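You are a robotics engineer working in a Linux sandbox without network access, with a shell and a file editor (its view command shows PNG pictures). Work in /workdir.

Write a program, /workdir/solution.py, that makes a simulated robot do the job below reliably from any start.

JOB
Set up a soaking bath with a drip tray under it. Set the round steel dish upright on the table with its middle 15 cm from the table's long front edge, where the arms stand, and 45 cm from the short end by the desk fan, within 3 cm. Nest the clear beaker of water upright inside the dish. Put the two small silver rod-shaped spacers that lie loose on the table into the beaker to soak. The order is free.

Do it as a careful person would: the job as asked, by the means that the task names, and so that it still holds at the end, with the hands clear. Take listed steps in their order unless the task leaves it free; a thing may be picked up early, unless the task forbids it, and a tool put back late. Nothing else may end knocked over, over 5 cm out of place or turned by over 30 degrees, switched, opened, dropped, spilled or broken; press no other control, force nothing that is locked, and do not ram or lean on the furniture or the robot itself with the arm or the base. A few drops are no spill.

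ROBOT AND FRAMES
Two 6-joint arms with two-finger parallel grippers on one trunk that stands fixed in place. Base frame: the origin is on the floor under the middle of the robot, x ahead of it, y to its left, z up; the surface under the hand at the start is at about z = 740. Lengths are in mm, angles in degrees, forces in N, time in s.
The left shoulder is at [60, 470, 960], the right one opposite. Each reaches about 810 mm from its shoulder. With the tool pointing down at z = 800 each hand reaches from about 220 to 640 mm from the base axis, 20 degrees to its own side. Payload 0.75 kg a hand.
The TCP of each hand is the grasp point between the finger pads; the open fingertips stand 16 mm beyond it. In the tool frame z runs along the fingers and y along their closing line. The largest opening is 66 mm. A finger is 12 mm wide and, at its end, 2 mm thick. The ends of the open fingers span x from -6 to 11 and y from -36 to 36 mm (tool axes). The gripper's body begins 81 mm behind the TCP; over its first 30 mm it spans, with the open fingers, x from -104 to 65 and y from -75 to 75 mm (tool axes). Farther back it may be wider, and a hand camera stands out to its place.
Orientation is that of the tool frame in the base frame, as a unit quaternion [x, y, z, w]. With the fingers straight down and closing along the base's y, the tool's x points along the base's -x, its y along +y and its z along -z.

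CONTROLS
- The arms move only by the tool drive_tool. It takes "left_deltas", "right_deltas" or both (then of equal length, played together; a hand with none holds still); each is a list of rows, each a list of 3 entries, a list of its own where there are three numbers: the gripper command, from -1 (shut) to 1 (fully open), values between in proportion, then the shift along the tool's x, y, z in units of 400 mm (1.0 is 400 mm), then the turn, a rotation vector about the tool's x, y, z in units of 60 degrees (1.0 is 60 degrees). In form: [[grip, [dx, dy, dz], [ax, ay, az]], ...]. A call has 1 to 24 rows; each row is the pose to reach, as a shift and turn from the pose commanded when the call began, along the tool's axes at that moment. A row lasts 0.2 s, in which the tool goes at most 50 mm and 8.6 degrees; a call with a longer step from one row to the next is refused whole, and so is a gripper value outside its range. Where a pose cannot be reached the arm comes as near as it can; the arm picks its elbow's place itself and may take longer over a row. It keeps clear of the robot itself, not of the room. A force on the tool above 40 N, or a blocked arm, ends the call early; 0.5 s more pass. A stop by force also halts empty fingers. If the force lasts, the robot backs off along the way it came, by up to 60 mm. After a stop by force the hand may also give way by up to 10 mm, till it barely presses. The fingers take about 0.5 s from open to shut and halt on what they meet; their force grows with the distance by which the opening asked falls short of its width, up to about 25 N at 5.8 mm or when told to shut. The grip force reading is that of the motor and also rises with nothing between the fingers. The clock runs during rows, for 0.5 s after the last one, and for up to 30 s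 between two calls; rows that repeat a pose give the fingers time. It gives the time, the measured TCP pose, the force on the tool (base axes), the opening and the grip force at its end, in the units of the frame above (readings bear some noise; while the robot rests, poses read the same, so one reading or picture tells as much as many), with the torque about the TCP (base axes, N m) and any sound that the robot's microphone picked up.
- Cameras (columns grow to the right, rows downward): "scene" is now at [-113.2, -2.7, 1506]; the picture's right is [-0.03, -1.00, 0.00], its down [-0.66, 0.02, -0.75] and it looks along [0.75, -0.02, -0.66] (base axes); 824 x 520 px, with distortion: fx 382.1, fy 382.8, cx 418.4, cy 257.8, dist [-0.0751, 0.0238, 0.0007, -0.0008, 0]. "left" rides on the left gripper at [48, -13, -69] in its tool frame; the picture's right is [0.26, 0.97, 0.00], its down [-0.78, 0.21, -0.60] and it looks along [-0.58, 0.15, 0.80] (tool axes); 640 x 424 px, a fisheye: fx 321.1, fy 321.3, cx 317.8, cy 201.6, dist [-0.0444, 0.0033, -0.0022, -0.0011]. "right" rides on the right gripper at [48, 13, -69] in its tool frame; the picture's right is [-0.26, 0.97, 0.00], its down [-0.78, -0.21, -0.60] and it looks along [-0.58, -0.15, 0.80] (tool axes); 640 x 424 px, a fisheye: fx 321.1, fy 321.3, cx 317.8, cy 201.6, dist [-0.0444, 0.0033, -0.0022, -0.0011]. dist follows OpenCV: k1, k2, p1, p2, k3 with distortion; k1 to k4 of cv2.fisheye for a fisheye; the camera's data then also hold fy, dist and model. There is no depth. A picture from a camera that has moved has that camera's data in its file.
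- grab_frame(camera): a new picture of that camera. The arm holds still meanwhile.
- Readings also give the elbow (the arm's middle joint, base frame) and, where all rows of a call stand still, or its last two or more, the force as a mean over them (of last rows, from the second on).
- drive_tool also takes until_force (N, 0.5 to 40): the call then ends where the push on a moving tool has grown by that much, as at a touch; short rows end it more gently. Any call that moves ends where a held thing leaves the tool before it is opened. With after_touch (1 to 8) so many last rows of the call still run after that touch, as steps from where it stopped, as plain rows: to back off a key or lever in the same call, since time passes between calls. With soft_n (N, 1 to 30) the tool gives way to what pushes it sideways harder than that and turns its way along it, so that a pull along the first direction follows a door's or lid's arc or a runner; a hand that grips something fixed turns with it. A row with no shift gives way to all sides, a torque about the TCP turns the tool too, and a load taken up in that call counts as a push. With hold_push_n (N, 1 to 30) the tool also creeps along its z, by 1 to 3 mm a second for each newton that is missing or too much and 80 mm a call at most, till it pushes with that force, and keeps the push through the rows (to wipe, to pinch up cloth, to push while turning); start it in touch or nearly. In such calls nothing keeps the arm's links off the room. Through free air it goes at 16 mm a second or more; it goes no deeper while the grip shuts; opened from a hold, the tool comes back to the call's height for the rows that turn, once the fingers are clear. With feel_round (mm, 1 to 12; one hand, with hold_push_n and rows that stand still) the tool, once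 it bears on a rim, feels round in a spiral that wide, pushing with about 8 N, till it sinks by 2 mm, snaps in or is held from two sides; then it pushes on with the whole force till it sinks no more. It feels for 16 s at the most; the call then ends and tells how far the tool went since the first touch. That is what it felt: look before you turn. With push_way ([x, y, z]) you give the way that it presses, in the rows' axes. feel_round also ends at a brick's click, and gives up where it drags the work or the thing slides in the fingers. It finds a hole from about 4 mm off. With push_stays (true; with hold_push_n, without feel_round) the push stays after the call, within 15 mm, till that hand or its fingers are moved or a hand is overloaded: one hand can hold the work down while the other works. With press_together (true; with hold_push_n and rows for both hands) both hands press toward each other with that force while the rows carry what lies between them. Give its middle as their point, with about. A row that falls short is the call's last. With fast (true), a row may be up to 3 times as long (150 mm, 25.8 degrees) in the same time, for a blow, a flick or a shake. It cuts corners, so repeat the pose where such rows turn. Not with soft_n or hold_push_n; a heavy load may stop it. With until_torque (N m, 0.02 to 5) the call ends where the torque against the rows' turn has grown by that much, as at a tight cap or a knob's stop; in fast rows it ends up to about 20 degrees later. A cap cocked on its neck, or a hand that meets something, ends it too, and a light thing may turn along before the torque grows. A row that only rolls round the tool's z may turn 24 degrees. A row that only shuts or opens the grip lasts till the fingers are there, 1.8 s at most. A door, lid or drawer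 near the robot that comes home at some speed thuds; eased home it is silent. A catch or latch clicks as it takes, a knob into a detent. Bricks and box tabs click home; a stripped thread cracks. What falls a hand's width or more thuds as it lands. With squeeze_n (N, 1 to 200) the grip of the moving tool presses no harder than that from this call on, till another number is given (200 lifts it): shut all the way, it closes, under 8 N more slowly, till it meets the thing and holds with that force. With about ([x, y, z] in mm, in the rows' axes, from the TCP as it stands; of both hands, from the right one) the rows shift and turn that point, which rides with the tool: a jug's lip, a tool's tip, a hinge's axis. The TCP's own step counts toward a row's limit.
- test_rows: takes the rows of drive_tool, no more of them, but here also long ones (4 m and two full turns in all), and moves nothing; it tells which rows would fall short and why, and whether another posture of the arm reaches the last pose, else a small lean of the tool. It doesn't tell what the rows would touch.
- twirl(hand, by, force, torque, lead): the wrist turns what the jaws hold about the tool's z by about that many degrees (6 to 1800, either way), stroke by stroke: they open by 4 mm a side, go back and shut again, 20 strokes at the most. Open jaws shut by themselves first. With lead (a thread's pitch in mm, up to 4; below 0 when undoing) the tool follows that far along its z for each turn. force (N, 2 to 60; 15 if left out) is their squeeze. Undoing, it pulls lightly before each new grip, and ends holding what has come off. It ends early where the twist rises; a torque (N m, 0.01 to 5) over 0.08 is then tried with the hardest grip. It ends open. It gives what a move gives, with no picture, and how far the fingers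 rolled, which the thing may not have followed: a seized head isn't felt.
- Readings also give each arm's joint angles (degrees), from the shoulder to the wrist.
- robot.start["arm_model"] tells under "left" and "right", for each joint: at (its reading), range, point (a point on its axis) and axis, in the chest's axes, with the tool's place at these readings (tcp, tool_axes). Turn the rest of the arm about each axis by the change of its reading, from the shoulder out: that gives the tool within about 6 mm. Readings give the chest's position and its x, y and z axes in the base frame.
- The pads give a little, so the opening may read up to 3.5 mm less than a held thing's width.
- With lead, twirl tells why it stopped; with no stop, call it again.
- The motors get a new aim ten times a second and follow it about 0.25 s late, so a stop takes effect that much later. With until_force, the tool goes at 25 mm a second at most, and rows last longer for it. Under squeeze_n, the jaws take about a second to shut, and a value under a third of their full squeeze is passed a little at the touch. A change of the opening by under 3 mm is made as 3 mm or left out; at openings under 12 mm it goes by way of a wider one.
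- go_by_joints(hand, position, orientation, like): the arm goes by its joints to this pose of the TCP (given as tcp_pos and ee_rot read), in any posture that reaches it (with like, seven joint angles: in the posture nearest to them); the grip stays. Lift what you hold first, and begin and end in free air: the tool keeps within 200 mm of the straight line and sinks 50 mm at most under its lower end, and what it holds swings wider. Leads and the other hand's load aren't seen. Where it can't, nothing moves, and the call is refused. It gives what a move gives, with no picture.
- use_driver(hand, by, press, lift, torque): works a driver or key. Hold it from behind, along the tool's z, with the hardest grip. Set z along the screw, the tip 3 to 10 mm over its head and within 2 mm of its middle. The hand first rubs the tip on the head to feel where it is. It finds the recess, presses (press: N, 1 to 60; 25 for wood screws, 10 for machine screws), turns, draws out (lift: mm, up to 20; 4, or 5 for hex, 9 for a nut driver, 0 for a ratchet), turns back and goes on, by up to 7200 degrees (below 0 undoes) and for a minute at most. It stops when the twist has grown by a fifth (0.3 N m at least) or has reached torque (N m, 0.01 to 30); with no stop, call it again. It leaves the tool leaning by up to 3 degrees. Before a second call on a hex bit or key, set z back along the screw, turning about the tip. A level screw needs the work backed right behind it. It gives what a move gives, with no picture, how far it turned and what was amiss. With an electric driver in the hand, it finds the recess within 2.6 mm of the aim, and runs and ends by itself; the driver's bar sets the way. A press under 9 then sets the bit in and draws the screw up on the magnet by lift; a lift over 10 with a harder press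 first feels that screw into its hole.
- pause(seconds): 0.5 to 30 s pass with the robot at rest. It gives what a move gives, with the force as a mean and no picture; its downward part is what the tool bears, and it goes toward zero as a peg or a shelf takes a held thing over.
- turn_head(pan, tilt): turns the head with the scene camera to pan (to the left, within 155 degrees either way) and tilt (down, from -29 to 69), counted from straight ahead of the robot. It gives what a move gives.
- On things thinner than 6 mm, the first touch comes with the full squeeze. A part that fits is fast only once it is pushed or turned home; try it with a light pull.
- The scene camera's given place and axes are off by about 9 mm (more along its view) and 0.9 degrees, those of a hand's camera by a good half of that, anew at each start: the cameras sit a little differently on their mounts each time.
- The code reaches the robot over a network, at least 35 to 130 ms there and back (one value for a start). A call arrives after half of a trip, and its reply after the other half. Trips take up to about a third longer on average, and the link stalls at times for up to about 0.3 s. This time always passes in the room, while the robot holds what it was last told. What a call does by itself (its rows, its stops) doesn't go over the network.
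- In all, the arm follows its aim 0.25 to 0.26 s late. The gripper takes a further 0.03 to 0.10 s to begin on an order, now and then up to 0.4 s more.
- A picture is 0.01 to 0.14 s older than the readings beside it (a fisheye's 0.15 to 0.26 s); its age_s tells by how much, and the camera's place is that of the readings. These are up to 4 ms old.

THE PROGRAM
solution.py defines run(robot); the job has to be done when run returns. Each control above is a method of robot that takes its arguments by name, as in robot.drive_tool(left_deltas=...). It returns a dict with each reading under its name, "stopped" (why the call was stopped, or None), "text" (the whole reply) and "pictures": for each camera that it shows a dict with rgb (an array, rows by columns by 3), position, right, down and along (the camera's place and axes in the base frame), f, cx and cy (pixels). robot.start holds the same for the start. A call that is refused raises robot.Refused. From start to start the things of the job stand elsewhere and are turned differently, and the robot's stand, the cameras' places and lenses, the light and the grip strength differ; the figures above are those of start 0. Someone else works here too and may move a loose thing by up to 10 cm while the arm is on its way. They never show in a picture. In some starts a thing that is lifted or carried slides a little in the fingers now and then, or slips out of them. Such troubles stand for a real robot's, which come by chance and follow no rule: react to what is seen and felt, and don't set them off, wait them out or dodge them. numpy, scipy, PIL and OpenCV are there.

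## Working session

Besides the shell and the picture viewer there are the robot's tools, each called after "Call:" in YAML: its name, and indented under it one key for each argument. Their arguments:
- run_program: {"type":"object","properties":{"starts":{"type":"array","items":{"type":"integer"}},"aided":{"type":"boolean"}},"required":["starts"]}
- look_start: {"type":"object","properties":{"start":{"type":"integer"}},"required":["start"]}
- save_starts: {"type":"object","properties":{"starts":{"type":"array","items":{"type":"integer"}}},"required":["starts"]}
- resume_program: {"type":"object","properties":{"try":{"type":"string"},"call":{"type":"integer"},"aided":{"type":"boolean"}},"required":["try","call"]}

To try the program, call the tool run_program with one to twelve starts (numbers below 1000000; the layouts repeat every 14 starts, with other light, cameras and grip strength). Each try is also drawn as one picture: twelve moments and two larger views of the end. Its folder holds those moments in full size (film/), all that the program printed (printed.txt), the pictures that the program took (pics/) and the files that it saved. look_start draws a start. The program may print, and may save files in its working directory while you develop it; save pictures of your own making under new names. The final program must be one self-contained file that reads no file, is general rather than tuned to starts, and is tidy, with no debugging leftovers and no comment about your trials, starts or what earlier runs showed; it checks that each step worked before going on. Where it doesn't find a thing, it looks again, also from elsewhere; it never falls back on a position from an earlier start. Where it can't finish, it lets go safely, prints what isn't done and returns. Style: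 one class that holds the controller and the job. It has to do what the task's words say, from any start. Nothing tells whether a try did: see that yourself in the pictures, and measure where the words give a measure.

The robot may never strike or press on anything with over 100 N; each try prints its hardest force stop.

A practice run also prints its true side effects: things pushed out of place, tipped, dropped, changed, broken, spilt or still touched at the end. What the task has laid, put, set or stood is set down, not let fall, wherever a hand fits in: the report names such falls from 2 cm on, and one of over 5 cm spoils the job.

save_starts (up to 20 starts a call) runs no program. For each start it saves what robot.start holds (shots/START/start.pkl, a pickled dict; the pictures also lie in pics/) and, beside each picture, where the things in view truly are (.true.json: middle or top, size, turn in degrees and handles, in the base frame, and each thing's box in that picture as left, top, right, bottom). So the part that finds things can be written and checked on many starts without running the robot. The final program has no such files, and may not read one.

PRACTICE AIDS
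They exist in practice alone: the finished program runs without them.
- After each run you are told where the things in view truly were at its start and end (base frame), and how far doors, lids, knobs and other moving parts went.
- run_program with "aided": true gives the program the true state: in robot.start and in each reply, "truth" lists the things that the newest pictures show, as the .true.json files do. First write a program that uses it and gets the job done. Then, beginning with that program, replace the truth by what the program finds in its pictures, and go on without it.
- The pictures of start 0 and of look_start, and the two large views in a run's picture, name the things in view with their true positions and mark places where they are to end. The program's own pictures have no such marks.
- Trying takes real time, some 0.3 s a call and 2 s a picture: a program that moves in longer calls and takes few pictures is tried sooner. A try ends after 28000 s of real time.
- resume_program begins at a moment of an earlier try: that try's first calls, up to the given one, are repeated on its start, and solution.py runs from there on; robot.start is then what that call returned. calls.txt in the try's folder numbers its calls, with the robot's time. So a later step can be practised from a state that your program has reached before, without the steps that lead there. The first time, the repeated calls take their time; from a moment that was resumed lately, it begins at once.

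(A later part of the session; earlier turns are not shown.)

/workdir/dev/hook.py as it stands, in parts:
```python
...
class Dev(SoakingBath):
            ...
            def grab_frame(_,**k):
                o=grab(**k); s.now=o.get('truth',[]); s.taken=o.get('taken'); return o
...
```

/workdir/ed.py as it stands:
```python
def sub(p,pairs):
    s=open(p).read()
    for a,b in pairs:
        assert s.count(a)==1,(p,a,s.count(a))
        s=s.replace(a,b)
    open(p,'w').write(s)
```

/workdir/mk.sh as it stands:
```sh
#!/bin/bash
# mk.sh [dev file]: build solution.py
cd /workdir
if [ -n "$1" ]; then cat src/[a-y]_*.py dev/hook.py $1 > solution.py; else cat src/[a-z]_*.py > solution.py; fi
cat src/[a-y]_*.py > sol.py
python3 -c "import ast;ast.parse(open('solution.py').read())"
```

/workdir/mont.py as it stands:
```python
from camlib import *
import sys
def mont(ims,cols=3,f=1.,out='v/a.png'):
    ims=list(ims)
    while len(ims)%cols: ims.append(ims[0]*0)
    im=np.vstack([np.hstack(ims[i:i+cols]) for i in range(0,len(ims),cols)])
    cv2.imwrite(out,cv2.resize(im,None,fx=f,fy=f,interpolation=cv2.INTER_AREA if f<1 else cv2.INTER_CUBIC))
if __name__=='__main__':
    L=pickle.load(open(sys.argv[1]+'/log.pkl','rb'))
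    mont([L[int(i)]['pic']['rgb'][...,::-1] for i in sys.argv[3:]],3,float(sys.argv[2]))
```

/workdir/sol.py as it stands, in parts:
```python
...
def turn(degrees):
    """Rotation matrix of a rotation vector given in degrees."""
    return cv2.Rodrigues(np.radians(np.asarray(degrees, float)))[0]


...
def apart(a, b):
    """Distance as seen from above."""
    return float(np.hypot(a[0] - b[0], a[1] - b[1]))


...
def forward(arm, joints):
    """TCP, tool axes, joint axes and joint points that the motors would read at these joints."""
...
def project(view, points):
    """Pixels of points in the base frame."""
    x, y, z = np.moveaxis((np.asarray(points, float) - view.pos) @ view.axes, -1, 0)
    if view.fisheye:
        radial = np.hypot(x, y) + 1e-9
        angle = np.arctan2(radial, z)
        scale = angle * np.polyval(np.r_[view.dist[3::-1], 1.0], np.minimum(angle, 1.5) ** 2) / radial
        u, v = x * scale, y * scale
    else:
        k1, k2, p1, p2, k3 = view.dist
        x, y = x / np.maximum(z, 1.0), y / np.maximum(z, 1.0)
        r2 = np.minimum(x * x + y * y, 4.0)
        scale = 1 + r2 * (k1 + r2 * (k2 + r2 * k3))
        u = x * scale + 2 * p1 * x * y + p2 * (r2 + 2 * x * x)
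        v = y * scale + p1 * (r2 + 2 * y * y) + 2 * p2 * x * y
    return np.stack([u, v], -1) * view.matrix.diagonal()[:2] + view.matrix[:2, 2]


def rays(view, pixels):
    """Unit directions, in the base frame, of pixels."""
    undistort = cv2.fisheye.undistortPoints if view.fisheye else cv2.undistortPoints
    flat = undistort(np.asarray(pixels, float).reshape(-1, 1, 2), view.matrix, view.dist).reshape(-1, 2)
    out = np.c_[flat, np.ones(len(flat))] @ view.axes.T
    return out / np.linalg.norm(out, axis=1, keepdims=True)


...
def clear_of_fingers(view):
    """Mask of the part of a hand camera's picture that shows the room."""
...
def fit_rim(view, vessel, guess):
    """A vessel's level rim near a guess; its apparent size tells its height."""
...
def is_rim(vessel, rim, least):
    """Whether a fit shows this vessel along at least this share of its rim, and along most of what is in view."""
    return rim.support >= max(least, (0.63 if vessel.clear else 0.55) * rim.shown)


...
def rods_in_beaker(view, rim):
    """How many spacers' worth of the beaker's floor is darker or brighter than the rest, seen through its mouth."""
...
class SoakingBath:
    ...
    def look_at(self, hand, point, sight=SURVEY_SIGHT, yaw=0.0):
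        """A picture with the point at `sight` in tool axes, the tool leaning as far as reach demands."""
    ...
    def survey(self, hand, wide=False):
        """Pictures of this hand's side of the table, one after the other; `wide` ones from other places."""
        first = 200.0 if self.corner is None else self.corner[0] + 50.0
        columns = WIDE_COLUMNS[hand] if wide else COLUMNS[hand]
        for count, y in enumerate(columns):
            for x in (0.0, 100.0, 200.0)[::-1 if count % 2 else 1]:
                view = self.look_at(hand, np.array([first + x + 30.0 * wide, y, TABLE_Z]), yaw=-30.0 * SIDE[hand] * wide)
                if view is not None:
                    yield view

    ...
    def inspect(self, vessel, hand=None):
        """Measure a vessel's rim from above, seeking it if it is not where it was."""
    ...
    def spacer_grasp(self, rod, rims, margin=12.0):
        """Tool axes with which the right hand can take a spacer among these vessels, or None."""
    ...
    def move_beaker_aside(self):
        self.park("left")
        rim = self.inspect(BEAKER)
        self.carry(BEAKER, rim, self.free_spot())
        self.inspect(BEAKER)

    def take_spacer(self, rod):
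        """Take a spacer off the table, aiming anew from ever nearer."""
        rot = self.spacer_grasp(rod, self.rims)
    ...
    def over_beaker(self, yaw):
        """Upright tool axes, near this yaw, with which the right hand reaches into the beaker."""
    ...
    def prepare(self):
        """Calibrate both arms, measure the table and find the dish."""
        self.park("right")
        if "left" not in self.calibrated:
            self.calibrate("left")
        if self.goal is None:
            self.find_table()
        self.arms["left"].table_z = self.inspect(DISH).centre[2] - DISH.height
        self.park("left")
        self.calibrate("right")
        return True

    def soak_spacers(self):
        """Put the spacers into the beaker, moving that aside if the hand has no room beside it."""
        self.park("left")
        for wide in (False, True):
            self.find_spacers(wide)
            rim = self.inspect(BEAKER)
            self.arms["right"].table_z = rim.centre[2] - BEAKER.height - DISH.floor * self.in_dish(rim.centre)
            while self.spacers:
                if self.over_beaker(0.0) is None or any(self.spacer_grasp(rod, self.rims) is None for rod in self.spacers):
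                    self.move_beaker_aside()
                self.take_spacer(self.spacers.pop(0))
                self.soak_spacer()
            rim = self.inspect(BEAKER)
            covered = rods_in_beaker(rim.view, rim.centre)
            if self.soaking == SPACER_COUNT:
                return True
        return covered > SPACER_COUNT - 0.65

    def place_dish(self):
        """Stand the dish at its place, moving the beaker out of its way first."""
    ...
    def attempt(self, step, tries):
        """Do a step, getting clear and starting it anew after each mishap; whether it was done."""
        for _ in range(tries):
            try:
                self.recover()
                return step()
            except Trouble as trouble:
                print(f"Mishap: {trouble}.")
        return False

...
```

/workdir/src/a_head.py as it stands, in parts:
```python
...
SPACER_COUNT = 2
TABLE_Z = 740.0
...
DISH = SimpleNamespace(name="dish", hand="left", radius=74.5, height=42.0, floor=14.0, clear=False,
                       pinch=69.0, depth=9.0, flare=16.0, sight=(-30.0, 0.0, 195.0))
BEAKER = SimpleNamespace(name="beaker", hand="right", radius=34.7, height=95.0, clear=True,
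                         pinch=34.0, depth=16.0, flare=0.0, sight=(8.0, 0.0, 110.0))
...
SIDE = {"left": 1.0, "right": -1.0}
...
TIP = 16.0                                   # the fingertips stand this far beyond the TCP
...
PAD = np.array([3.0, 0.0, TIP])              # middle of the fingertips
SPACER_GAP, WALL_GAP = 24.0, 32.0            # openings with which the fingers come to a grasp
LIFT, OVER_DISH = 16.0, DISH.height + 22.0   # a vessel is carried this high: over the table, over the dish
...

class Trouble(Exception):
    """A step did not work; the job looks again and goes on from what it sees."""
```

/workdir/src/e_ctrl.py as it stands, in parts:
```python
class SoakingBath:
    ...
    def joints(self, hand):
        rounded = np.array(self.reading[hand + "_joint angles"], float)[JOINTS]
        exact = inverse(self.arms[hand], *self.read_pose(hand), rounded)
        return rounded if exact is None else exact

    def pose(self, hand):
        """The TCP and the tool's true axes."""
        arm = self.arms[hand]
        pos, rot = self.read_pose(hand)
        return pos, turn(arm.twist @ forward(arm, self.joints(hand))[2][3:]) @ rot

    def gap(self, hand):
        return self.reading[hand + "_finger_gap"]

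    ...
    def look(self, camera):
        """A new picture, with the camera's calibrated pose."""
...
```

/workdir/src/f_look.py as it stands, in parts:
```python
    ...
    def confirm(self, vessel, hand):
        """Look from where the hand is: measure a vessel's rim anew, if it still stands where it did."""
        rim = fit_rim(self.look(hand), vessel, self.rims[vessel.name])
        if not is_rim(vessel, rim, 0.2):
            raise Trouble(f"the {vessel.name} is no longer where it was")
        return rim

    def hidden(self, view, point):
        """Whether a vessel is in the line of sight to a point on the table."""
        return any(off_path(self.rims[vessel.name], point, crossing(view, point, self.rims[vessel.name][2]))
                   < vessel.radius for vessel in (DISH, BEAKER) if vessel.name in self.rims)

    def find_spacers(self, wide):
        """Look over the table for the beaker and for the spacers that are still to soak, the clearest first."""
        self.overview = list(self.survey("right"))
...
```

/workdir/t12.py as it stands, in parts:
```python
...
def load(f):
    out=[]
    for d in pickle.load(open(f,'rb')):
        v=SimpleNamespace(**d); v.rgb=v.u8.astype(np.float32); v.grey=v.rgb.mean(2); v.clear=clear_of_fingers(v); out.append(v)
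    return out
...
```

```bash
cd /workdir && cat src/c_calib.py src/d_see.py
```

```text
# ---------------------------------------------------------------- self-calibration

def matched_rays(views):
    """For each pair of views, the rays to the features of the room that both show."""
    sift, matcher, found, pairs = cv2.SIFT_create(1500, contrastThreshold=0.02), cv2.BFMatcher(), [], []
    for view in views:
        keys, marks = sift.detectAndCompute(view.grey.astype(np.uint8), (view.clear > 0.5).astype(np.uint8))
        found.append((np.array([key.pt for key in keys]) - 0.25, marks))
    for i, (spots_i, marks_i) in enumerate(found):
        for j, (spots_j, marks_j) in enumerate(found[:i]):
            if min(len(spots_i), len(spots_j)) < 10:
                continue
            good = [(a.queryIdx, a.trainIdx) for a, b in matcher.knnMatch(marks_i, marks_j, k=2)
                    if a.distance < 0.72 * b.distance
                    and np.linalg.norm(spots_i[a.queryIdx] - spots_j[a.trainIdx]) > 6]
            if len(good) >= 12:
                first, second = np.array(good).T
                pairs.append((i, j, rays(views[i], spots_i[first]), rays(views[j], spots_j[second])))
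    return pairs


def wrist_twist(views):
    """The wrist joints' remaining offsets, from how the room shifts as the hand moves; or None."""
    pairs = matched_rays(views)

    def misses(x):
        slack = x[3:].reshape(-1, 6)
        turns = [turn(x[:3] @ view.wrist + 0.2 * s[:3]) for view, s in zip(views, slack)]
        places = [view.tcp + t @ (view.pos - view.tcp) + 0.7 * s[3:] for view, t, s in zip(views, turns, slack)]
        out = []
        for i, j, first, second in pairs:
            normal = np.cross(places[i] - places[j], first @ turns[i].T)
            normal /= np.linalg.norm(normal, axis=1, keepdims=True)
            out.append((normal * (second @ turns[j].T)).sum(1) / 0.002)
        return np.concatenate(out)

    if len(pairs) < 3:
        return None
    x = np.zeros(3 + 6 * len(views))
    prior = np.r_[np.full(3, 1 / 6.0), np.ones(len(x) - 3)]
    for reach in (25.0, 10.0, 4.0, 2.0, 1.2, 1.2):
        weights = 1 / (1 + (misses(x) / reach) ** 2)
        x = least_squares(lambda y: np.r_[weights * misses(y), prior * y], x, max_nfev=6).x
    return x[:3] if (np.abs(misses(x)) < 1.5).sum() >= 60 else None


def mount_shift(views):
    """How far the camera sits from its given place, in tool axes, from the fingertips; or None."""
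    view = views[-1]
    brightest = np.max([v.grey / np.percentile(v.grey, 90) for v in views], 0).astype(np.float32)
    apexes = [APEX * [1, side, 1] + [0, side * view.gap / 2, 0] for side in (-1, 1)]

    def pixels(points):
        return project(view, view.tcp + np.asarray(points) @ view.tool.T)

    seen = []
    for apex in apexes:
        expected, ahead, behind = pixels([apex, apex + UP, apex * [1, 1.012, 1]])
        corner = np.round(expected).astype(int) - 50
        patch = cv2.resize(brightest[corner[1]:corner[1] + 100, corner[0]:corner[0] + 100], None, fx=3, fy=3)
        dark = ndimage.binary_opening(patch < np.percentile(patch, [8, 85]).mean(), np.ones((3, 3)))
        labels, count = ndimage.label(dark)
        if count == 0:
            return None
        spots = np.argwhere(labels == np.bincount(labels[dark]).argmax())[:, ::-1]
        seen.append(corner + (spots[np.argmax(spots @ (ahead - behind))] + 0.5) / 3 - 0.5)
    fit = least_squares(lambda shift: (pixels(apexes - shift) - seen).ravel(), np.zeros(3))
    return fit.x if np.abs(fit.fun).max() < 2.0 and np.linalg.norm(fit.x) < 30.0 else None


def finger_points(side, gap):
    """Points along the edges of one finger, in tool axes."""
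    levels = [(TIP, -1.0, 10.0, 2.0), (-44.0, -21.0, 27.0, 25.0), (-62.0, -27.0, 32.0, 27.0), (-81.0, -24.0, 26.0, 24.0)]
    corners = np.array([[[x, side * (gap / 2 + y), z] for x in (back, front) for y in (0.0, thick)]
                        for z, back, front, thick in levels])
    return np.concatenate([np.linspace(a, b, 7).reshape(-1, 3) for a, b in zip(corners, corners[1:])])


def room(pos, rot, gap, rims):
    """How far fingers, camera and gripper keep from these vessels as the hand comes straight to a pose."""
    body, camera = grid((-104, -75), (66, 76), -81.0, 18.7), grid((28, -35), (69, 36), -55.0, 10.0)
    hand = np.r_[finger_points(-1, gap), finger_points(1, gap), body.reshape(-1, 3), camera.reshape(-1, 3)]
    points = np.concatenate([pos + (hand - back * UP) @ rot.T for back in (0, 30, 60, 90)])
    return min((np.maximum(np.linalg.norm(points[:, :2] - rims[vessel.name][:2], axis=1) - vessel.radius,
                           points[:, 2] - rims[vessel.name][2]).min()
                for vessel in (DISH, BEAKER) if vessel.name in rims), default=np.inf)


def clear_of_fingers(view):
    """Mask of the part of a hand camera's picture that shows the room."""
    rows, columns = np.indices(view.grey.shape)
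    clear = (np.hypot(columns - view.matrix[0, 2], rows - view.matrix[1, 2]) < 312).astype(np.uint8)
    for side in (-1, 1):
        outline = project(view, view.tcp + finger_points(side, view.gap) @ view.tool.T)
        cv2.fillConvexPoly(clear, cv2.convexHull(np.round(outline).astype(np.int32)), 0)
    return cv2.erode(clear, np.ones((7, 7), np.uint8), borderValue=0).astype(np.float32)


# ---------------------------------------------------------------- finding things in a picture

def shade(view, points):
    """Logarithm of the brightness at these points, and which of them the picture shows well."""
    away = points - view.pos
    steep = -away[..., 2] > 0.5 * np.linalg.norm(away, axis=-1)
    return np.log(sample(view, view.grey, points) + 12.0), (sample(view, view.clear, points) > 0.99) & steep


def rim_guesses(view, vessel, z, low, high, count=4):
    """Middles, in a rectangle, of level circles like a vessel's rim: a dark line, or a dark disc's edge."""
    step, half = vessel.radius / 28.0, 32
    points = grid(low - half * step, high + half * step, z, step)
    level, shown = shade(view, points)
    offsets = np.add.outer(np.arange(-half, half + 1), 1j * np.arange(-half, half + 1))
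    if vessel.clear:
        xx, xy, yy = (ndimage.gaussian_filter(level, 1.0, order) for order in ((2, 0), (1, 1), (0, 2)))
        facing, power, sizes = (xx - yy + 2j * xy) * (xx + yy > 0), 2, (25.8, 27.0, 28.2, 29.4, 30.4)
    else:
        x, y = (ndimage.gaussian_filter(level, 0.9, order) for order in ((1, 0), (0, 1)))
        facing, power, sizes = x + 1j * y, 1, (26.8, 28.0, 29.2)
    facing *= ndimage.binary_erosion(shown, iterations=2) / (np.abs(facing) + 0.02)
    scores = []
    for size in sizes:
        band = np.exp(-(np.abs(offsets) - size) ** 2)
        band /= band.sum()
        agreement = signal.correlate(facing, band * (offsets / size) ** power, "valid", "fft").real
        scores.append(agreement / np.maximum(signal.correlate(shown, band, "valid", "fft"), 0.7))
    score = np.max(scores, 0)
    peaks = np.argwhere((score == ndimage.maximum_filter(score, 9)) & (score > 0.15))
    return [points[i + half, j + half] for i, j in sorted(peaks, key=lambda p: -score[tuple(p)])[:count]]


def rim_merit(vessel, level, shown, blur):
    """How much each spot on lines that cross a rim outward, in steps of 0.25 mm, looks like that rim."""
    if vessel.clear:
        soft = ndimage.gaussian_filter(level, (0.8 * blur, 0.6), mode=("nearest", "wrap"))
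        line = np.minimum(np.roll(soft, 9, 0), np.roll(soft, -9, 0)) - soft
        return np.maximum(line, 0.0) * ndimage.minimum_filter1d(shown, 21, 0) / (np.abs(line) + 0.1)
    rise = 4 * ndimage.gaussian_filter(level, (blur, 0.6), (1, 0), mode=("nearest", "wrap"))
    rise *= ndimage.minimum_filter1d(shown, 13, 0)
    beyond = np.roll(ndimage.maximum_filter1d(np.abs(rise), 15, 0), -19, 0)
    return np.maximum(rise, 0.0) / (np.abs(rise) + 1.5 * beyond + 0.05)


def fit_rim(view, vessel, guess):
    """A vessel's level rim near a guess; its apparent size tells its height."""
    outward, offsets = circle(np.zeros(3), 1.0, 120), np.arange(-26.0, 26.1, 0.25)
    basis, centre, size = np.c_[outward[:, :2], np.ones(120)], np.array(guess, float), vessel.radius
    steps = np.mgrid[-9:10, -9:10, -9:10].reshape(3, -1).T
    for stride, blur in ((min(1.0, size / 50), 4.0), (0.3, 2.5), (0.1, 2.5)):
        level, shown = shade(view, centre + (size + offsets)[:, None, None] * outward)
        merit = rim_merit(vessel, level, shown, blur)
        rows = np.round(len(offsets) // 2 + 4 * stride * steps @ basis.T).astype(int)
        best = stride * steps[merit[rows, np.arange(120)].sum(1).argmax()]
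        centre, size = centre + [best[0], best[1], 0.0], size + best[2]
    on_rim = merit[np.abs(offsets) < 0.6].max(0) > 0.3
    shown = shown[np.abs(offsets) < 4.0].all(0)
    bulge = level[np.abs(offsets - 0.25) <= 0.75].mean(0) - level[np.abs(offsets - 3.5) <= 1.5].min(0)
    bulge = ndimage.uniform_filter1d(shown * bulge, 3, mode="wrap")
    return SimpleNamespace(
        view=view, centre=view.pos + (centre - view.pos) * vessel.radius / size, level=centre,
        shown=shown.mean(), support=(on_rim & shown).mean(),
        spout=bearing(outward[bulge.argmax()]) if vessel.clear and bulge.max() > 0.25 else None)


def is_rim(vessel, rim, least):
    """Whether a fit shows this vessel along at least this share of its rim, and along most of what is in view."""
    return rim.support >= max(least, (0.63 if vessel.clear else 0.55) * rim.shown)


def find_rim(view, vessel, low, high):
    """The best fit of a vessel's rim in a rectangle, or None."""
    z = view.table_z + vessel.height
    rims = [fit_rim(view, vessel, guess) for guess in rim_guesses(view, vessel, z, low, high)]
    rims = [rim for rim in rims if is_rim(vessel, rim, 0.4) and abs(rim.centre[2] - z) < 28]
    return max(rims, key=lambda rim: rim.support, default=None)


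def fit_rod(view, guess):
    """Middle, yaw and sharpness of the spacer-sized rectangle that fits best near a guess."""
    flat, near = grid((-20, -20), (20.1, 20.1), 0.0, 0.25), np.s_[58:103, 58:103]
    length, width = round(4 * SPACER_LENGTH), round(4 * SPACER_WIDTH)

    def outline(yaw):
        points = guess + flat @ turn(UP * yaw).T
        level = shade(view, points)[0]
        ends = np.abs(ndimage.uniform_filter1d(ndimage.gaussian_filter1d(level, 3, 0, 1), width, 1))
        sides = np.abs(ndimage.uniform_filter1d(ndimage.gaussian_filter1d(level, 3, 1, 1), length, 0))
        score = sum(np.sqrt(np.roll(ends, sign * length // 2, 0)) + 2 * np.sqrt(np.roll(sides, sign * width // 2, 1))
                    for sign in (-1, 1))[near]
        centre = points[near][np.unravel_index(score.argmax(), score.shape)]
        return SimpleNamespace(centre=centre, yaw=float(yaw), sharpness=score.max())

    rough = max(map(outline, range(-90, 90, 12)), key=lambda rod: rod.sharpness)
    return max(map(outline, rough.yaw + np.arange(-8, 9, 2)), key=lambda rod: rod.sharpness)


def bar_contrast(level):
    """How much a spacer-sized bar at each spot of a picture in millimetres differs from all four of its sides."""
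    spots, best = grid((-16, -16), (17, 17), 0.0, 1.0), 0.0
    patches = [((0, 0), (8.5, 2.5)), ((0, 6.5), (7.5, 2)), ((0, -6.5), (7.5, 2)), ((14, 0), (2, 3)), ((-14, 0), (2, 3))]
    for yaw in range(0, 180, 15):
        turned = (spots @ turn(UP * yaw))[..., :2]
        kernels = [np.clip(half - np.abs(turned - middle), 0.0, 1.0).prod(2) for middle, half in patches]
        bar, *sides = (cv2.filter2D(level, -1, kernel / kernel.sum()) for kernel in kernels)
        best = np.maximum(best, np.maximum(np.min(sides, 0) - bar, bar - np.max(sides, 0)))
    return best


def find_rods(view, low, high):
    """Small colourless rods that lie on the table, clear of other things, in a rectangle."""
    low, high = np.clip([low, high], view.pos[:2] - 320, view.pos[:2] + 320)
    points = grid(low - 20, high + 21, view.table_z + SPACER_WIDTH / 2, 1.0)
    level, shown = shade(view, points)
    table = np.percentile(view.rgb[view.clear > 0.5], 75, axis=0)
    burnt = table.max() > 248                # a burnt-out table hides the picture's colour cast
    colour = np.log((cv2.blur(sample(view, view.rgb, points), (3, 3)) + 12.0) / (table + 12.0))
    grey = np.ptp(colour, axis=2) < (0.5 if burnt else 0.24)
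    contrast = bar_contrast(level) * ndimage.minimum_filter(shown, 25)
    peaks = (contrast == ndimage.maximum_filter(contrast, 15)) & (contrast > 0.04) & grey
    ring, rods = np.round(circle(np.zeros(3), 16.0, 100)[:, :2]).astype(int), []
    for spot in np.argwhere(peaks[20:-20, 20:-20]) + 20:
        around, spot = tuple((spot + ring).T), tuple(spot)
        plain = grey[around] & (colour[around].mean(1) > -0.7)
        unrest = np.abs(np.diff(colour[around][::3].mean(1))).sum()
        crossed = ndimage.black_tophat(level[around], 11, mode="wrap").max() > 0.1 + 0.4 * contrast[spot]
        if plain.mean() > 0.9 and not crossed and contrast[spot] > 0.04 + 0.15 * unrest:
            rod = fit_rod(view, points[spot])
            if rod.sharpness > (0.45 if burnt and unrest < 0.3 else 0.9 if unrest > 1.4 else 0.65):
                rods.append(rod)
    return rods


def crossing(view, points, z):
    """Where the lines of sight to these points pass a height."""
    return points + (view.pos - points) * (z - points[..., 2:]) / (view.pos[2] - points[..., 2:])


def rods_in_beaker(view, rim):
    """How many spacers' worth of the beaker's floor is darker or brighter than the rest, seen through its mouth."""
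    points = grid(rim[:2] - 30, rim[:2] + 30, rim[2] - BEAKER.height + 7, 0.5)
    level, shown = shade(view, points)
    for spots in (points, crossing(view, points, rim[2])):
        shown &= np.linalg.norm((spots - rim)[..., :2], axis=-1) < BEAKER.radius - 5
    odd = shown & (np.abs(level - ndimage.median_filter(level, 41)) > 0.1)
    return ndimage.binary_opening(odd, iterations=2).sum() * 0.25 / (SPACER_LENGTH * SPACER_WIDTH)


def is_bare(views, spot, radius):
    """Whether the pictures show nothing but table top around a spot."""
    points, bare = grid(spot[:2] - radius, spot[:2] + radius, TABLE_Z, 3.0), False
    for view in views:
        level, shown = shade(view, points)
        bare = bare | (shown & (level > np.log(0.68 * np.percentile(view.grey, 85) + 12.0)))
    return np.mean(bare) > 0.985


def find_edge(views, inside, outward, span):
    """The nearest straight line past which the table turns dark, as a point and its outward normal.

    It is sought from `inside` along the bearing `outward`, within `span` to either side.
    """
    across, along = np.arange(0.0, 400.0, 2.0), np.arange(-span, span + 1.0, 4.0)
    points = inside + across[:, None, None] * heading(outward) + along[:, None] * heading(outward + 90)
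    falls, counts = 0.0, 0.0
    for view in views:
        level, shown = shade(view, points)
        shown = ndimage.minimum_filter1d(shown, 11, 0)
        falls = falls + shown * np.clip(-ndimage.gaussian_filter1d(level, 2, 0, 1) / 0.08, 0.0, 1.0)
        counts = counts + shown
    slopes = np.tan(np.radians(np.arange(-8, 8.1, 0.5)))
    rows = np.round(np.arange(len(across))[:, None, None] + slopes[:, None] * along / 2.0).astype(int)
    lines = np.clip(rows, 0, len(across) - 1), np.arange(len(along))
    support = (falls / np.maximum(counts, 1))[lines].sum(2) / np.maximum((counts > 0)[lines].sum(2), 0.5 * len(along))
    strong = np.flatnonzero(support.max(1) > 0.55)
    if len(strong) == 0:
        return None
    near = support[strong[0]:strong[0] + 8]
    row, slope = np.array(ndimage.center_of_mass(np.maximum(near - 0.9 * near.max(), 0.0)))
    return inside + heading(outward) * 2.0 * (strong[0] + row), heading(outward + 8 - 0.5 * slope)
```

```bash
cd /workdir && cat src/e_ctrl.py; cat dev/hook.py dev/full.py; cat t24.py
```

```text
class SoakingBath:
    """The controller of both arms and the job."""

    def __init__(self, robot):
        self.robot = robot
        self.reading = dict(robot.start)
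        self.arms = {hand: self.new_arm(hand) for hand in SIDE}
        self.calibrated = set()
        self.corner = None          # the table's front corner by the fan
        self.goal = None            # where the dish's middle is to be
        self.rims = {}              # middle of each vessel's rim, as last seen
        self.spacers = []           # the loose spacers, as last seen
        self.overview = []          # the last pictures of the table around them
        self.soaking = 0            # how many spacers lie in the beaker
        self.held = None            # what is held, by which hand, and the pose in which it was taken

    # ------------------------------------------------------------ controller

    def new_arm(self, hand):
        model = self.reading["arm_model"][hand]
        chest, origin = np.array(self.reading["chest axes"]).T, np.array(self.reading["chest position"])
        axes = np.array(model["axis"])[JOINTS] @ chest.T
        return SimpleNamespace(
            axes=axes / np.linalg.norm(axes, axis=1, keepdims=True),
            points=np.array(model["point"])[JOINTS] @ chest.T + origin,
            zero=np.array(model["at"])[JOINTS], limits=np.array(model["range"])[JOINTS],
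            tcp=chest @ model["tcp"] + origin,
            tool=Rotation.from_matrix(chest @ np.array(model["tool_axes"]).T).as_matrix(),
            command=self.read_pose(hand), grip=1.0, leads={1: LEAD_UP.copy(), -1: LEAD_DOWN.copy()},
            twist=np.zeros(3), mount=np.zeros(3), table_z=TABLE_Z)

    def read_pose(self, hand):
        return (np.array(self.reading[hand + "_tcp_pos"], float),
                Rotation.from_quat(self.reading[hand + "_ee_rot"]).as_matrix())

    def joints(self, hand):
        rounded = np.array(self.reading[hand + "_joint angles"], float)[JOINTS]
        exact = inverse(self.arms[hand], *self.read_pose(hand), rounded)
        return rounded if exact is None else exact

    def pose(self, hand):
        """The TCP and the tool's true axes."""
        arm = self.arms[hand]
        pos, rot = self.read_pose(hand)
        return pos, turn(arm.twist @ forward(arm, self.joints(hand))[2][3:]) @ rot

    def gap(self, hand):
        return self.reading[hand + "_finger_gap"]

    def posture(self, hand, pos, rot):
        """The joints for a pose that the arm reaches at ease, else None."""
        arm = self.arms[hand]
        wrist = pos - rot[:, 2] * np.linalg.norm(arm.tcp - arm.points[4])
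        links = np.linalg.norm(np.diff(arm.points[[1, 2, 4]], axis=0), axis=1).sum()
        if np.linalg.norm(wrist - arm.points[1]) > links:
            return None
        joints = inverse(arm, pos, rot, arm.zero, arm.twist)
        if joints is None:
            return None
        joints = wrapped(joints)
        within = (joints > arm.limits[:, 0] + 5).all() and (joints < arm.limits[:, 1] - 5).all()
        return joints if within and joints[2] > ELBOW_LEAST and abs(joints[3]) < 70 else None

    def drive(self, hand, aims):
        """Play commanded poses, split where a step is too long. False if the robot cut them short."""
        arm = self.arms[hand]
        steps, (pos, rot) = [], arm.command
        for next_pos, next_rot in aims:
            swing = turn_of(next_rot @ rot.T)
            parts = int(max(np.linalg.norm(next_pos - pos) / 48.0, np.linalg.norm(swing) / 8.3)) + 1
            steps += [(pos + (next_pos - pos) * k / parts, turn(swing * k / parts) @ rot) for k in range(1, parts + 1)]
            pos, rot = next_pos, next_rot
        for first in range(0, len(steps), 24):
            part, (pos, rot) = steps[first:first + 24], arm.command
            rows = [[arm.grip, (rot.T @ (p - pos) / 400.0).tolist(), (turn_of(rot.T @ r) / 60.0).tolist()]
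                    for p, r in part]
            try:
                reply = self.robot.drive_tool(**{hand + "_deltas": rows})
            except self.robot.Refused as refusal:
                raise Trouble(f"a move was refused: {refusal}") from None
            self.reading.update(reply)
            arm.command = part[-1]
            if reply["stopped"] or "out of reach" in reply["text"]:
                arm.command = self.read_pose(hand)
                return False
        return True

    def move(self, hand, pos, rot=None, speed=200.0, gap=None, free=True):
        """Take the TCP straight to a pose, with each joint's command leading it by its friction.

        The leads are learnt from moves that are `free` of touch.
        """
        arm = self.arms[hand]
        start, start_rot = self.pose(hand)
        joints = self.joints(hand)
        pos, rot = np.asarray(pos, float), start_rot if rot is None else rot
        goal = self.posture(hand, pos, rot)
        tool_turn = turn_of(rot @ start_rot.T) @ UP
        if goal is not None:
            by_joints = (goal - joints) @ (forward(arm, joints)[2] @ UP * [1, 0, 0, 0, 0, 1])
            tool_turn += 360.0 * round((by_joints - tool_turn) / 360.0)
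        rest = turn_of(rot @ (turn(UP * tool_turn) @ start_rot).T)
        seconds = max(np.linalg.norm(pos - start) / speed, np.hypot(tool_turn, np.linalg.norm(rest)) / min(30.0, speed / 3))
        count = int(seconds / 0.2 * 1.3) + 2
        pace = np.minimum(1.0, np.minimum(np.arange(1, count + 1), np.arange(count, 0, -1)) / max(1.0, count / 4))
        commanded = inverse(arm, *arm.command, joints)
        lead = np.clip(0.0 if commanded is None else commanded - joints, *np.sort([arm.leads[-1], arm.leads[1]], 0))
        run, aims = np.zeros(6), []
        for share in np.cumsum(pace) / pace.sum():
            waypoint = start + (pos - start) * share, turn(rest * share) @ turn(UP * tool_turn * share) @ start_rot
            following = inverse(arm, *waypoint, joints, arm.twist)
            if following is None:
                raise Trouble(f"the {hand} arm does not reach {np.round(pos)}")
            step, joints = following - joints, following
            run = np.where(step * run < 0, step, run + step)
            lead = np.where(np.abs(run) < 0.04, lead, np.where(run > 0, arm.leads[1], arm.leads[-1]))
            aims.append(forward(arm, joints + lead)[:2])
        if gap is not None:
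            arm.grip = 2.0 * gap / FULL_GAP - 1.0
        if not self.drive(hand, aims + aims[-1:]):
            raise Trouble(self.reading["stopped"] or f"the {hand} arm fell short")
        if free:
            short = np.clip(joints - self.joints(hand), -0.6, 0.6)
            for way, leads in arm.leads.items():
                leads += 0.6 * short * (way * run > 0.4)

    def settle(self, hand, pos, rot=None, speed=200.0, gap=None, within=1.5):
        """Move, and correct what the soft joints leave."""
        rot = self.pose(hand)[1] if rot is None else rot
        for _ in range(3):
            self.move(hand, pos, rot, speed, gap)
            if np.abs(self.pose(hand)[0] - pos).max() < within:
                break

    def set_gap(self, hand, gap):
        arm = self.arms[hand]
        arm.grip = 2.0 * gap / FULL_GAP - 1.0
        if not any(self.drive(hand, [arm.command] * 3) for _ in range(3)) or self.gap(hand) < gap - 5.0:
            raise Trouble(f"the {hand} fingers did not move freely")

    def look(self, camera):
        """A new picture, with the camera's calibrated pose."""
        picture = self.robot.grab_frame(camera=camera)["pictures"][camera]
        rgb = picture["rgb"].astype(np.float32)
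        view = SimpleNamespace(
            rgb=rgb, grey=rgb.mean(2), pos=np.array(picture["position"], float),
            axes=Rotation.from_matrix(np.array([picture[k] for k in ("right", "down", "along")]).T).as_matrix(),
            matrix=np.array([[picture["f"], 0, picture["cx"]], [0, picture["fy"], picture["cy"]], [0, 0, 1.0]]),
            dist=np.array(picture["dist"], float), fisheye=picture["model"] == "fisheye",
            clear=np.ones(rgb.shape[:2], np.float32), table_z=TABLE_Z)
        if camera in self.arms:
            arm = self.arms[camera]
            view.tcp, view.tool = self.pose(camera)
            view.wrist, view.gap, view.table_z = forward(arm, self.joints(camera))[2][3:], self.gap(camera), arm.table_z
            correction = turn(arm.twist @ view.wrist)
            view.pos = view.tcp + correction @ (view.pos - view.tcp) + view.tool @ arm.mount
            view.axes = correction @ view.axes
            view.clear = clear_of_fingers(view)
        return view

    def rise(self, hand, z=SAFE_Z):
        """Draw the hand back along its fingers till it is this high."""
        pos, rot = self.pose(hand)
        if pos[2] < z - 8:
            back = pos + rot[:, 2] * (z - pos[2]) / rot[2, 2]
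            self.move(hand, back, speed=120.0)

    def travel(self, hand, pos, rot, gap=None, speed=200.0):
        """Go to a pose high over the table, without sweeping anything on the way."""
        self.rise(hand, min(SAFE_Z, pos[2]))
        self.move(hand, pos, rot, speed, gap)

    def touch_down(self, hand, pos, rot):
        """Lower the hand to about this pose, on till it or its load rests on something, and ease off."""
        self.move(hand, pos + 4.0 * UP, rot, speed=80.0, free=False)
        for depth in (0.0, 4.0, 8.0, 12.0, 16.0):
            before = self.pose(hand)[0][2]
            self.move(hand, pos - depth * UP, rot, speed=40.0, free=False)
            z = self.pose(hand)[0][2]
            if before - z < 1.2 and z > pos[2] - depth + 2.0:
                break
        arm = self.arms[hand]
        slack = self.joints(hand) + (arm.leads[1] + arm.leads[-1]) / 2
        self.drive(hand, [forward(arm, slack)[:2]] * 2)

    def park(self, hand):
        self.travel(hand, np.array([250.0, SIDE[hand] * 330.0, TABLE_Z + 260]), pointing(), FULL_GAP)

    def calibrate(self, hand):
        """Find the wrist's offsets and the camera's place from pictures along a short tour."""
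        arm, views = self.arms[hand], []
        tour = [(260, 300, 270), (260, 140, 270), (370, 130, 210), (360, 290, 200), (230, 220, 200), (310, 60, 240)]
        for count, (x, y, height) in enumerate(tour, 1):
            self.move(hand, [x, SIDE[hand] * y, TABLE_Z + height], pointing(), gap=FULL_GAP)
            views.append(self.look(hand))
            if count >= 4:
                twist, mount = wrist_twist(views), mount_shift(views)
                if twist is not None and mount is not None:
                    arm.twist, arm.mount = twist, mount
                    self.calibrated.add(hand)
                    return
        raise Trouble(f"the {hand} hand's camera could not be calibrated")


import pickle, time as _time, traceback
np.set_printoptions(precision=1,suppress=True,linewidth=200)
class Dev(SoakingBath):
    def __init__(s,robot):
        s.log=[]; s.f=open('log.txt','w'); s.truth={}; s.tag=''
        grab=robot.grab_frame
        class R:
            def __getattr__(_,k): return getattr(robot,k)
            def grab_frame(_,**k):
                o=grab(**k); s.now=o.get('truth',[]); s.taken=o.get('taken'); return o
            def drive_tool(_,**k):
                o=robot.drive_tool(**k)
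                if o['stopped']: s.say('STOPPED',s.tag,o['stopped'][:150],o['left_wrist_force'],o['right_wrist_force'],'t',o['time'])
                return o
        super().__init__(R())
    def say(s,*a): print('%.1f'%s.reading['time'],*a,file=s.f,flush=True)
    def things(s,k): return [x for x in s.now if k in x['name']]
    def peek(s,*k):
        s.robot.grab_frame(camera='scene'); s.say('   TRUE',[(x['name'].split()[-1],x['centre'],x['yaw'],x['tilt']) for n in k for x in s.things(n)])
    def move(s,hand,pos,rot=None,*a,**k):
        try: super().move(hand,pos,rot,*a,**k)
        finally:
            p,R=s.pose(hand); s.say(hand[0],'move',np.array(pos,float),'err',p-pos,'' if rot is None else turn_of(R@rot.T),'gap',s.gap(hand),'F',s.reading[hand+'_wrist_force'],s.reading['stopped'] or '')
    def set_gap(s,h,g):
        t=s.reading['time']
        try: super().set_gap(h,g)
        finally: s.say('   set_gap',h,g,'->',s.gap(h),'dt %.1f'%(s.reading['time']-t),s.pose(h)[0],s.reading[h+'_wrist_force'])
    def look(s,c):
        v=super().look(c); d=dict(vars(v)); d['rgb']=v.rgb.astype(np.uint8); d.pop('grey'); d['clear']=np.packbits(v.clear>.5)
        d.update(cam=c,tag=s.tag,truth=[x for x in s.now if any(k in x['name'] for k in('dish','beaker','spacer','strip'))],time=s.reading['time']); s.log.append(d); s.say('look',c,len(s.log)-1,s.tag); return v
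    def save(s): pickle.dump(s.log,open('log.pkl','wb'))
def run(robot):
    s=Dev(robot)
    def wrap(n):
        f=getattr(s,n)
        def g(*a,**k):
            s.tag=n; s.say('>>',n,*[x.name for x in a if hasattr(x,'name')]); o=f(*a,**k)
            if n in('inspect','confirm'): s.say('   =',o and (o.centre,o.level,'%.2f %.2f'%(o.shown,o.support),o.spout),[(x['centre'],x.get('tilt')) for x in s.things(a[0].name)])
            if n=='spacer_near': s.say('   =',o.centre,o.yaw,round(o.sharpness,2),[(x['centre'],x['yaw']) for x in s.things('spacer')])
            if n=='measure_edge': s.say('   =',o and (o[0],bearing(o[1])))
            if n=='find_table': s.say('   =',s.corner,s.goal,s.rims)
            if n=='find_spacers': s.say('   =',s.rims,[(r.centre,r.yaw,round(r.sharpness,2)) for r in s.spacers])
            if n in('grip','let_go','soak_spacer','set_gap'): s.say('   gap',s.gap('left'),s.gap('right'))
            if n in("grip","let_go","soak_spacer") and PEEK: s.peek('dish','beaker','spacer')
            return o
        g.__name__=n; setattr(s,n,g)
    PEEK='truth' in robot.start
    for n in 'calibrate find_table find_spacers inspect confirm grip let_go carry take_spacer soak_spacer recover spacer_near measure_edge'.split(): wrap(n)
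    try: s.run()
    except Exception: print(traceback.format_exc()[-900:])
    s.save()
from dv import *
rng=np.random.default_rng(0)
def likeness(a,b,centre,radius,shift=np.zeros(3)):
    P=grid(centre[:2]-radius-25,centre[:2]+radius+25,centre[2],3.0)
    la,sa=shade(a,P+shift); lb,sb=shade(b,P); m=sa&sb&(np.linalg.norm(P-centre,axis=-1)<radius+25)
    return np.corrcoef(la[m],lb[m])[0,1] if m.sum()>50 else 0
R=[]
for run in sorted(glob.glob('runs/01[013]_*')+glob.glob('runs/009_*')):
    V=views(run); last={}
    for v in V:
        d=tr(v,'dish')
        if not d or v.tag not in('inspect','confirm'): continue
        c=at_height(d[0]['centre'],782)
        if v.tag=='inspect':
            if apart(v.pos,c)<130 and v.pos[2]>1000 and not any(b['centre'][2]>795 for b in tr(v,'beaker')): last[v.cam]=(v,c)
        elif v.cam in last and apart(v.tcp,c)<115 and apart(last[v.cam][1],c)<3:
            a=last[v.cam][0]; c0=fit_rim(a,DISH,c).centre; r=fit_rim(v,DISH,c0)
            fa=[];fn=[]
            for k in range(6):
                sh=heading(rng.uniform(0,360))*rng.uniform(35,100); f=fit_rim(v,DISH,c0+sh); fa.append((f.support,f.shown)); fn.append(likeness(a,v,c0,74.5,sh))
            R.append((run[5:],v.i,v.cam,r.shown,r.support,likeness(a,v,c0,74.5),fa,fn))
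    del V
for r in sorted(R,key=lambda r:r[4])[:12]: print(r[:3],np.round(r[3:6],2).tolist())
print(len(R),'true ratio',np.round(np.percentile([r[4]/r[3] for r in R],[0,5,50]),2).tolist(),'ncc',np.round(np.percentile([r[5] for r in R],[0,5,50]),2).tolist())
F=np.array([x for r in R for x in r[6]]); N=np.array([x for r in R for x in r[7]])
print('moved: ncc',np.round(np.percentile(N,[50,80,90,95,100]),2).tolist())
for a,b in((.2,.55),(.12,.5),(.1,.45),(.08,.4)): print(a,b,'accept moved',round(np.mean(F[:,0]>=np.maximum(a,b*F[:,1])),2),'accept true',round(np.mean([r[4]>=max(a,b*r[3]) for r in R]),2))
```

```bash
cd /workdir && cp -r src src_bak_$(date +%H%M) && python3 - <<'E'
from ed import sub
sub('src/f_look.py',[('''        """Look from where the hand is: measure a vessel's rim anew, if it still stands where it did."""
        rim = fit_rim(self.look(hand), vessel, self.rims[vessel.name])
        if not is_rim(vessel, rim, 0.2):
            raise Trouble(f"the {vessel.name} is no longer where it was")
        return rim
''','''        """Look from where the hand is: measure a vessel's rim anew, if it still stands where it did.

        A vessel that was found again at the very place where such a look had missed it is just hard to see there.
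        """
        known = self.rims[vessel.name]
        rim = fit_rim(self.look(hand), vessel, known)
        if is_rim(vessel, rim, 0.2 if vessel.clear else 0.12):
            return rim
        if any(apart(known, place) < 8 for place in self.missed[vessel.name]):
            return SimpleNamespace(centre=known, level=known)
        self.missed[vessel.name].append(known)
        raise Trouble(f"the {vessel.name} is no longer seen where it was")
''')])
sub('src/e_ctrl.py',[('''        self.spacers = []           #''','''        self.missed = {DISH.name: [], BEAKER.name: []}   # where a close look did not show them
        self.spacers = []           #''')])
E
sed -i 's/for a,b in((.2,.55),(.12,.5),(.1,.45),(.08,.4))/for a,b in((.2,.55),(.12,.55),(.12,.5),(.1,.45))/' t24.py; ./mk.sh dev/full.py; timeout 500 python3 t24.py | tail -20; awk 'length>120{print FILENAME": "FNR": "length}' src/*.py
```

```text
('013_start19', 76, 'left') [0.24, 0.05, 0.58]
('013_start19', 54, 'left') [0.26, 0.1, 0.58]
('013_start19', 79, 'left') [0.22, 0.12, 0.57]
('013_start19', 48, 'left') [0.24, 0.15, 0.59]
('013_start19', 51, 'left') [0.24, 0.16, 0.59]
('013_start19', 82, 'left') [0.23, 0.16, 0.58]
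('013_start19', 57, 'left') [0.25, 0.18, 0.59]
('011_start8', 45, 'right') [0.31, 0.22, 0.74]
('013_start12', 58, 'left') [0.31, 0.22, 0.49]
('013_start19', 53, 'left') [0.32, 0.23, 0.64]
('013_start19', 85, 'left') [0.28, 0.23, 0.58]
('010_start1', 149, 'left') [0.39, 0.24, 0.59]
56 true ratio [0.21, 0.61, 0.81] ncc [0.42, 0.57, 0.66]
moved: ncc [0.08, 0.35, 0.46, 0.51, 0.64]
0.2 0.55 accept moved 0.0 accept true 0.88
0.12 0.55 accept moved 0.0 accept true 0.96
0.12 0.5 accept moved 0.01 accept true 0.96
0.1 0.45 accept moved 0.02 accept true 0.96
src/c_calib.py: 73: 121
src/e_ctrl.py: 104: 124
src/f_look.py: 19: 121
src/g_job.py: 206: 123
```

```bash
cd /workdir && python3 - <<'E'
import pickle,glob,collections
c=collections.Counter()
for f in glob.glob('shots/*/start.pkl'):
    s=pickle.load(open(f,'rb'))
    for k,p in s['pictures'].items(): c[(k,p['model'],p['rgb'].shape,len(p['dist']))]+=1
print(c)
E
cat dv.py | head -40
```

```text
Counter({('scene', 'radial', (520, 824, 3), 5): 40, ('right', 'fisheye', (424, 640, 3), 4): 40, ('left', 'fisheye', (424, 640, 3), 4): 40})
import pickle,glob,sys,numpy as np,cv2,importlib
from types import SimpleNamespace
import sol
from sol import *
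from mont import mont
np.set_printoptions(precision=1,suppress=True,linewidth=200)
def views(run):
    out=[]
    for d in pickle.load(open(run+'/log.pkl','rb')):
        v=SimpleNamespace(**d); v.u8=v.rgb; v.rgb=v.rgb.astype(np.float32); v.grey=v.rgb.mean(2)
        v.clear=np.ones_like(v.grey) if v.cam=='scene' else clear_of_fingers(v); v.run=run; v.i=len(out); out.append(v)
    return out
def tr(v,k): return [x for x in v.truth if k in x['name']]
def dots(im,U,col=(0,0,255),f=1):
    for u in np.reshape(U,(-1,2))*f:
        if np.abs(u).max()<5000: cv2.circle(im,(int(round(u[0]*8)),int(round(u[1]*8))),8,col,-1,cv2.LINE_AA,3)
def overlay(v):
    im=v.u8[...,::-1].copy()
    for x in tr(v,'dish'): dots(im,project(v,circle(at_height(x['centre'],782),73)))
    for x in tr(v,'beaker'): dots(im,project(v,circle(at_height(x['centre'],x['foot_top_z'][1]),35,30)))
    for x in tr(v,'spacer'): dots(im,project(v,[x['centre']]))
    for x in tr(v,'strip'):
        f=x['top'][0]-135; l=x['top'][1]+590
        dots(im,project(v,np.r_[np.linspace([f,l,740],[f,l-1000,740],70),np.linspace([f,l,740],[f+400,l,740],30)]))
    cv2.drawContours(im,cv2.findContours((v.clear>.5).astype(np.uint8),cv2.RETR_LIST,cv2.CHAIN_APPROX_NONE)[0],-1,(0,255,0),1)
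    cv2.putText(im,f'{v.run[5:]} {v.i} {v.tag}',(5,415),0,.6,(255,255,0),2)
    return cv2.resize(im,(640,424))
if __name__=='__main__':
    V=views(sys.argv[1]); mont([overlay(V[int(i)]) for i in sys.argv[3:]],3,float(sys.argv[2]))
```

```bash
cd /workdir && python3 - <<'E'
from ed import sub
import re,glob
sub('src/a_head.py',[('''

class Trouble(Exception):
    """A step did not work; the job looks again and goes on from what it sees."""

''','\n')])
sub('src/b_geom.py',[('''    """Pixels of points in the base frame."""
    x, y, z = np.moveaxis((np.asarray(points, float) - view.pos) @ view.axes, -1, 0)
    if view.fisheye:
        radial = np.hypot(x, y) + 1e-9
        angle = np.arctan2(radial, z)
        scale = angle * np.polyval(np.r_[view.dist[3::-1], 1.0], np.minimum(angle, 1.5) ** 2) / radial
        u, v = x * scale, y * scale
    else:
        k1, k2, p1, p2, k3 = view.dist
        x, y = x / np.maximum(z, 1.0), y / np.maximum(z, 1.0)
        r2 = np.minimum(x * x + y * y, 4.0)
        scale = 1 + r2 * (k1 + r2 * (k2 + r2 * k3))
        u = x * scale + 2 * p1 * x * y + p2 * (r2 + 2 * x * x)
        v = y * scale + p1 * (r2 + 2 * y * y) + 2 * p2 * x * y
    return np.stack([u, v], -1) * view.matrix.diagonal()[:2] + view.matrix[:2, 2]
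''','''    """Pixels, in a hand camera's fisheye picture, of points in the base frame."""
    x, y, z = np.moveaxis((np.asarray(points, float) - view.pos) @ view.axes, -1, 0)
    radial = np.hypot(x, y) + 1e-9
    angle = np.arctan2(radial, z)
    scale = angle * np.polyval(np.r_[view.dist[::-1], 1.0], np.minimum(angle, 1.5) ** 2) / radial
    return np.stack([x * scale, y * scale], -1) * view.matrix.diagonal()[:2] + view.matrix[:2, 2]
'''),('''    undistort = cv2.fisheye.undistortPoints if view.fisheye else cv2.undistortPoints
    flat = undistort(np.asarray(pixels, float).reshape(-1, 1, 2), view.matrix, view.dist).reshape(-1, 2)
''','''    flat = cv2.fisheye.undistortPoints(np.asarray(pixels, float).reshape(-1, 1, 2), view.matrix, view.dist)[:, 0]
''')])
sub('src/c_calib.py',[('''    levels = [(TIP, -1.0, 10.0, 2.0), (-44.0, -21.0, 27.0, 25.0), (-62.0, -27.0, 32.0, 27.0), (-81.0, -24.0, 26.0, 24.0)]
''',''),('for z, back, front, thick in levels])','for z, back, front, thick in FINGER])')])
sub('src/a_head.py',[('''SPACER_GAP, WALL_GAP =''','''FINGER = [(TIP, -1.0, 10.0, 2.0), (-44.0, -21.0, 27.0, 25.0),    # sections: z, from x, to x, thickness
          (-62.0, -27.0, 32.0, 27.0), (-81.0, -24.0, 26.0, 24.0)]
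SPACER_GAP, WALL_GAP =''')])
sub('src/e_ctrl.py',[('''        self.calibrated = set()
''',''),('''            twist=np.zeros(3), mount=np.zeros(3), table_z=TABLE_Z)''','''            calibrated=False, twist=np.zeros(3), mount=np.zeros(3), table_z=TABLE_Z)'''),
('''                    arm.twist, arm.mount = twist, mount
                    self.calibrated.add(hand)
''','''                    arm.calibrated, arm.twist, arm.mount = True, twist, mount
'''),
('''        seconds = max(np.linalg.norm(pos - start) / speed, np.hypot(tool_turn, np.linalg.norm(rest)) / min(30.0, speed / 3))
''','''        swing = np.hypot(tool_turn, np.linalg.norm(rest))
        seconds = max(np.linalg.norm(pos - start) / speed, swing / min(30.0, speed / 3))
'''),
('''    def look(self, camera):
        """A new picture, with the camera's calibrated pose."""
        picture = self.robot.grab_frame(camera=camera)["pictures"][camera]
        rgb = picture["rgb"].astype(np.float32)
        view = SimpleNamespace(
            rgb=rgb, grey=rgb.mean(2), pos=np.array(picture["position"], float),
            axes=Rotation.from_matrix(np.array([picture[k] for k in ("right", "down", "along")]).T).as_matrix(),
            matrix=np.array([[picture["f"], 0, picture["cx"]], [0, picture["fy"], picture["cy"]], [0, 0, 1.0]]),
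            dist=np.array(picture["dist"], float), fisheye=picture["model"] == "fisheye",
            clear=np.ones(rgb.shape[:2], np.float32), table_z=TABLE_Z)
        if camera in self.arms:
            arm = self.arms[camera]
            view.tcp, view.tool = self.pose(camera)
            view.wrist, view.gap, view.table_z = forward(arm, self.joints(camera))[2][3:], self.gap(camera), arm.table_z
            correction = turn(arm.twist @ view.wrist)
            view.pos = view.tcp + correction @ (view.pos - view.tcp) + view.tool @ arm.mount
            view.axes = correction @ view.axes
            view.clear = clear_of_fingers(view)
        return view
''','''    def look(self, hand):
        """A new picture of a hand's camera, with that camera's calibrated pose."""
        arm, picture = self.arms[hand], self.robot.grab_frame(camera=hand)["pictures"][hand]
        rgb, (tcp, tool) = picture["rgb"].astype(np.float32), self.pose(hand)
        wrist = forward(arm, self.joints(hand))[2][3:]
        correction = turn(arm.twist @ wrist)
        axes = Rotation.from_matrix(np.array([picture[name] for name in ("right", "down", "along")]).T).as_matrix()
        view = SimpleNamespace(
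            rgb=rgb, grey=rgb.mean(2), tcp=tcp, tool=tool, wrist=wrist, gap=self.gap(hand), table_z=arm.table_z,
            pos=tcp + correction @ (picture["position"] - tcp) + tool @ arm.mount, axes=correction @ axes,
            matrix=np.array([[picture["f"], 0, picture["cx"]], [0, picture["fy"], picture["cy"]], [0, 0, 1.0]]),
            dist=np.array(picture["dist"], float))
        view.clear = clear_of_fingers(view)
        return view
''')])
sub('src/f_look.py',[('''                view = self.look_at(hand, np.array([first + x + 30.0 * wide, y, TABLE_Z]), yaw=-30.0 * SIDE[hand] * wide)
''','''                spot = np.array([first + x + 30.0 * wide, y, TABLE_Z])
                view = self.look_at(hand, spot, yaw=-30.0 * SIDE[hand] * wide)
''')])
sub('src/g_job.py',[('''        if "left" not in self.calibrated:''','''        if not self.arms["left"].calibrated:'''),
('''                if self.over_beaker(0.0) is None or any(self.spacer_grasp(rod, self.rims) is None for rod in self.spacers):
                    self.move_beaker_aside()
''','''                cramped = any(self.spacer_grasp(rod, self.rims) is None for rod in self.spacers)
                if cramped or self.over_beaker(0.0) is None:
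                    self.move_beaker_aside()
'''),
('''            rim = self.inspect(BEAKER)
            covered = rods_in_beaker(rim.view, rim.centre)
            if self.soaking == SPACER_COUNT:
                return True
        return covered > SPACER_COUNT - 0.65
''','''            if self.soaking == SPACER_COUNT:
                return True
        rim = self.inspect(BEAKER)
        return rods_in_beaker(rim.view, rim.centre) > SPACER_COUNT - 0.65
'''),
('''            except Trouble as trouble:
                print(f"Mishap: {trouble}.")''','''            except (RuntimeError, ValueError) as mishap:
                print(f"Mishap: {mishap}.")''')])
for f in glob.glob('src/*.py'):
    s=open(f).read(); open(f,'w').write(s.replace('raise Trouble(','raise RuntimeError('))
E
grep -n Trouble src/*.py dev/hook.py dev/full.py; awk 'length>120{print FILENAME": "FNR": "length}' src/*.py; ./mk.sh dev/full.py; python3 -m pyflakes sol.py 2>&1 | head; tail -5 src/a_head.py; head -3 src/b_geom.py
```

```text
python3.13: No module named pyflakes
LEAD_DOWN = np.array([-0.15, -1.30, -0.35, 0.0, -0.3, -0.2])  # and of a falling one
ELBOW_LEAST = 34.0                           # a straighter elbow is too near its singularity
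UP = np.array([0.0, 0.0, 1.0])


# ---------------------------------------------------------------- geometry

def turn(degrees):
```

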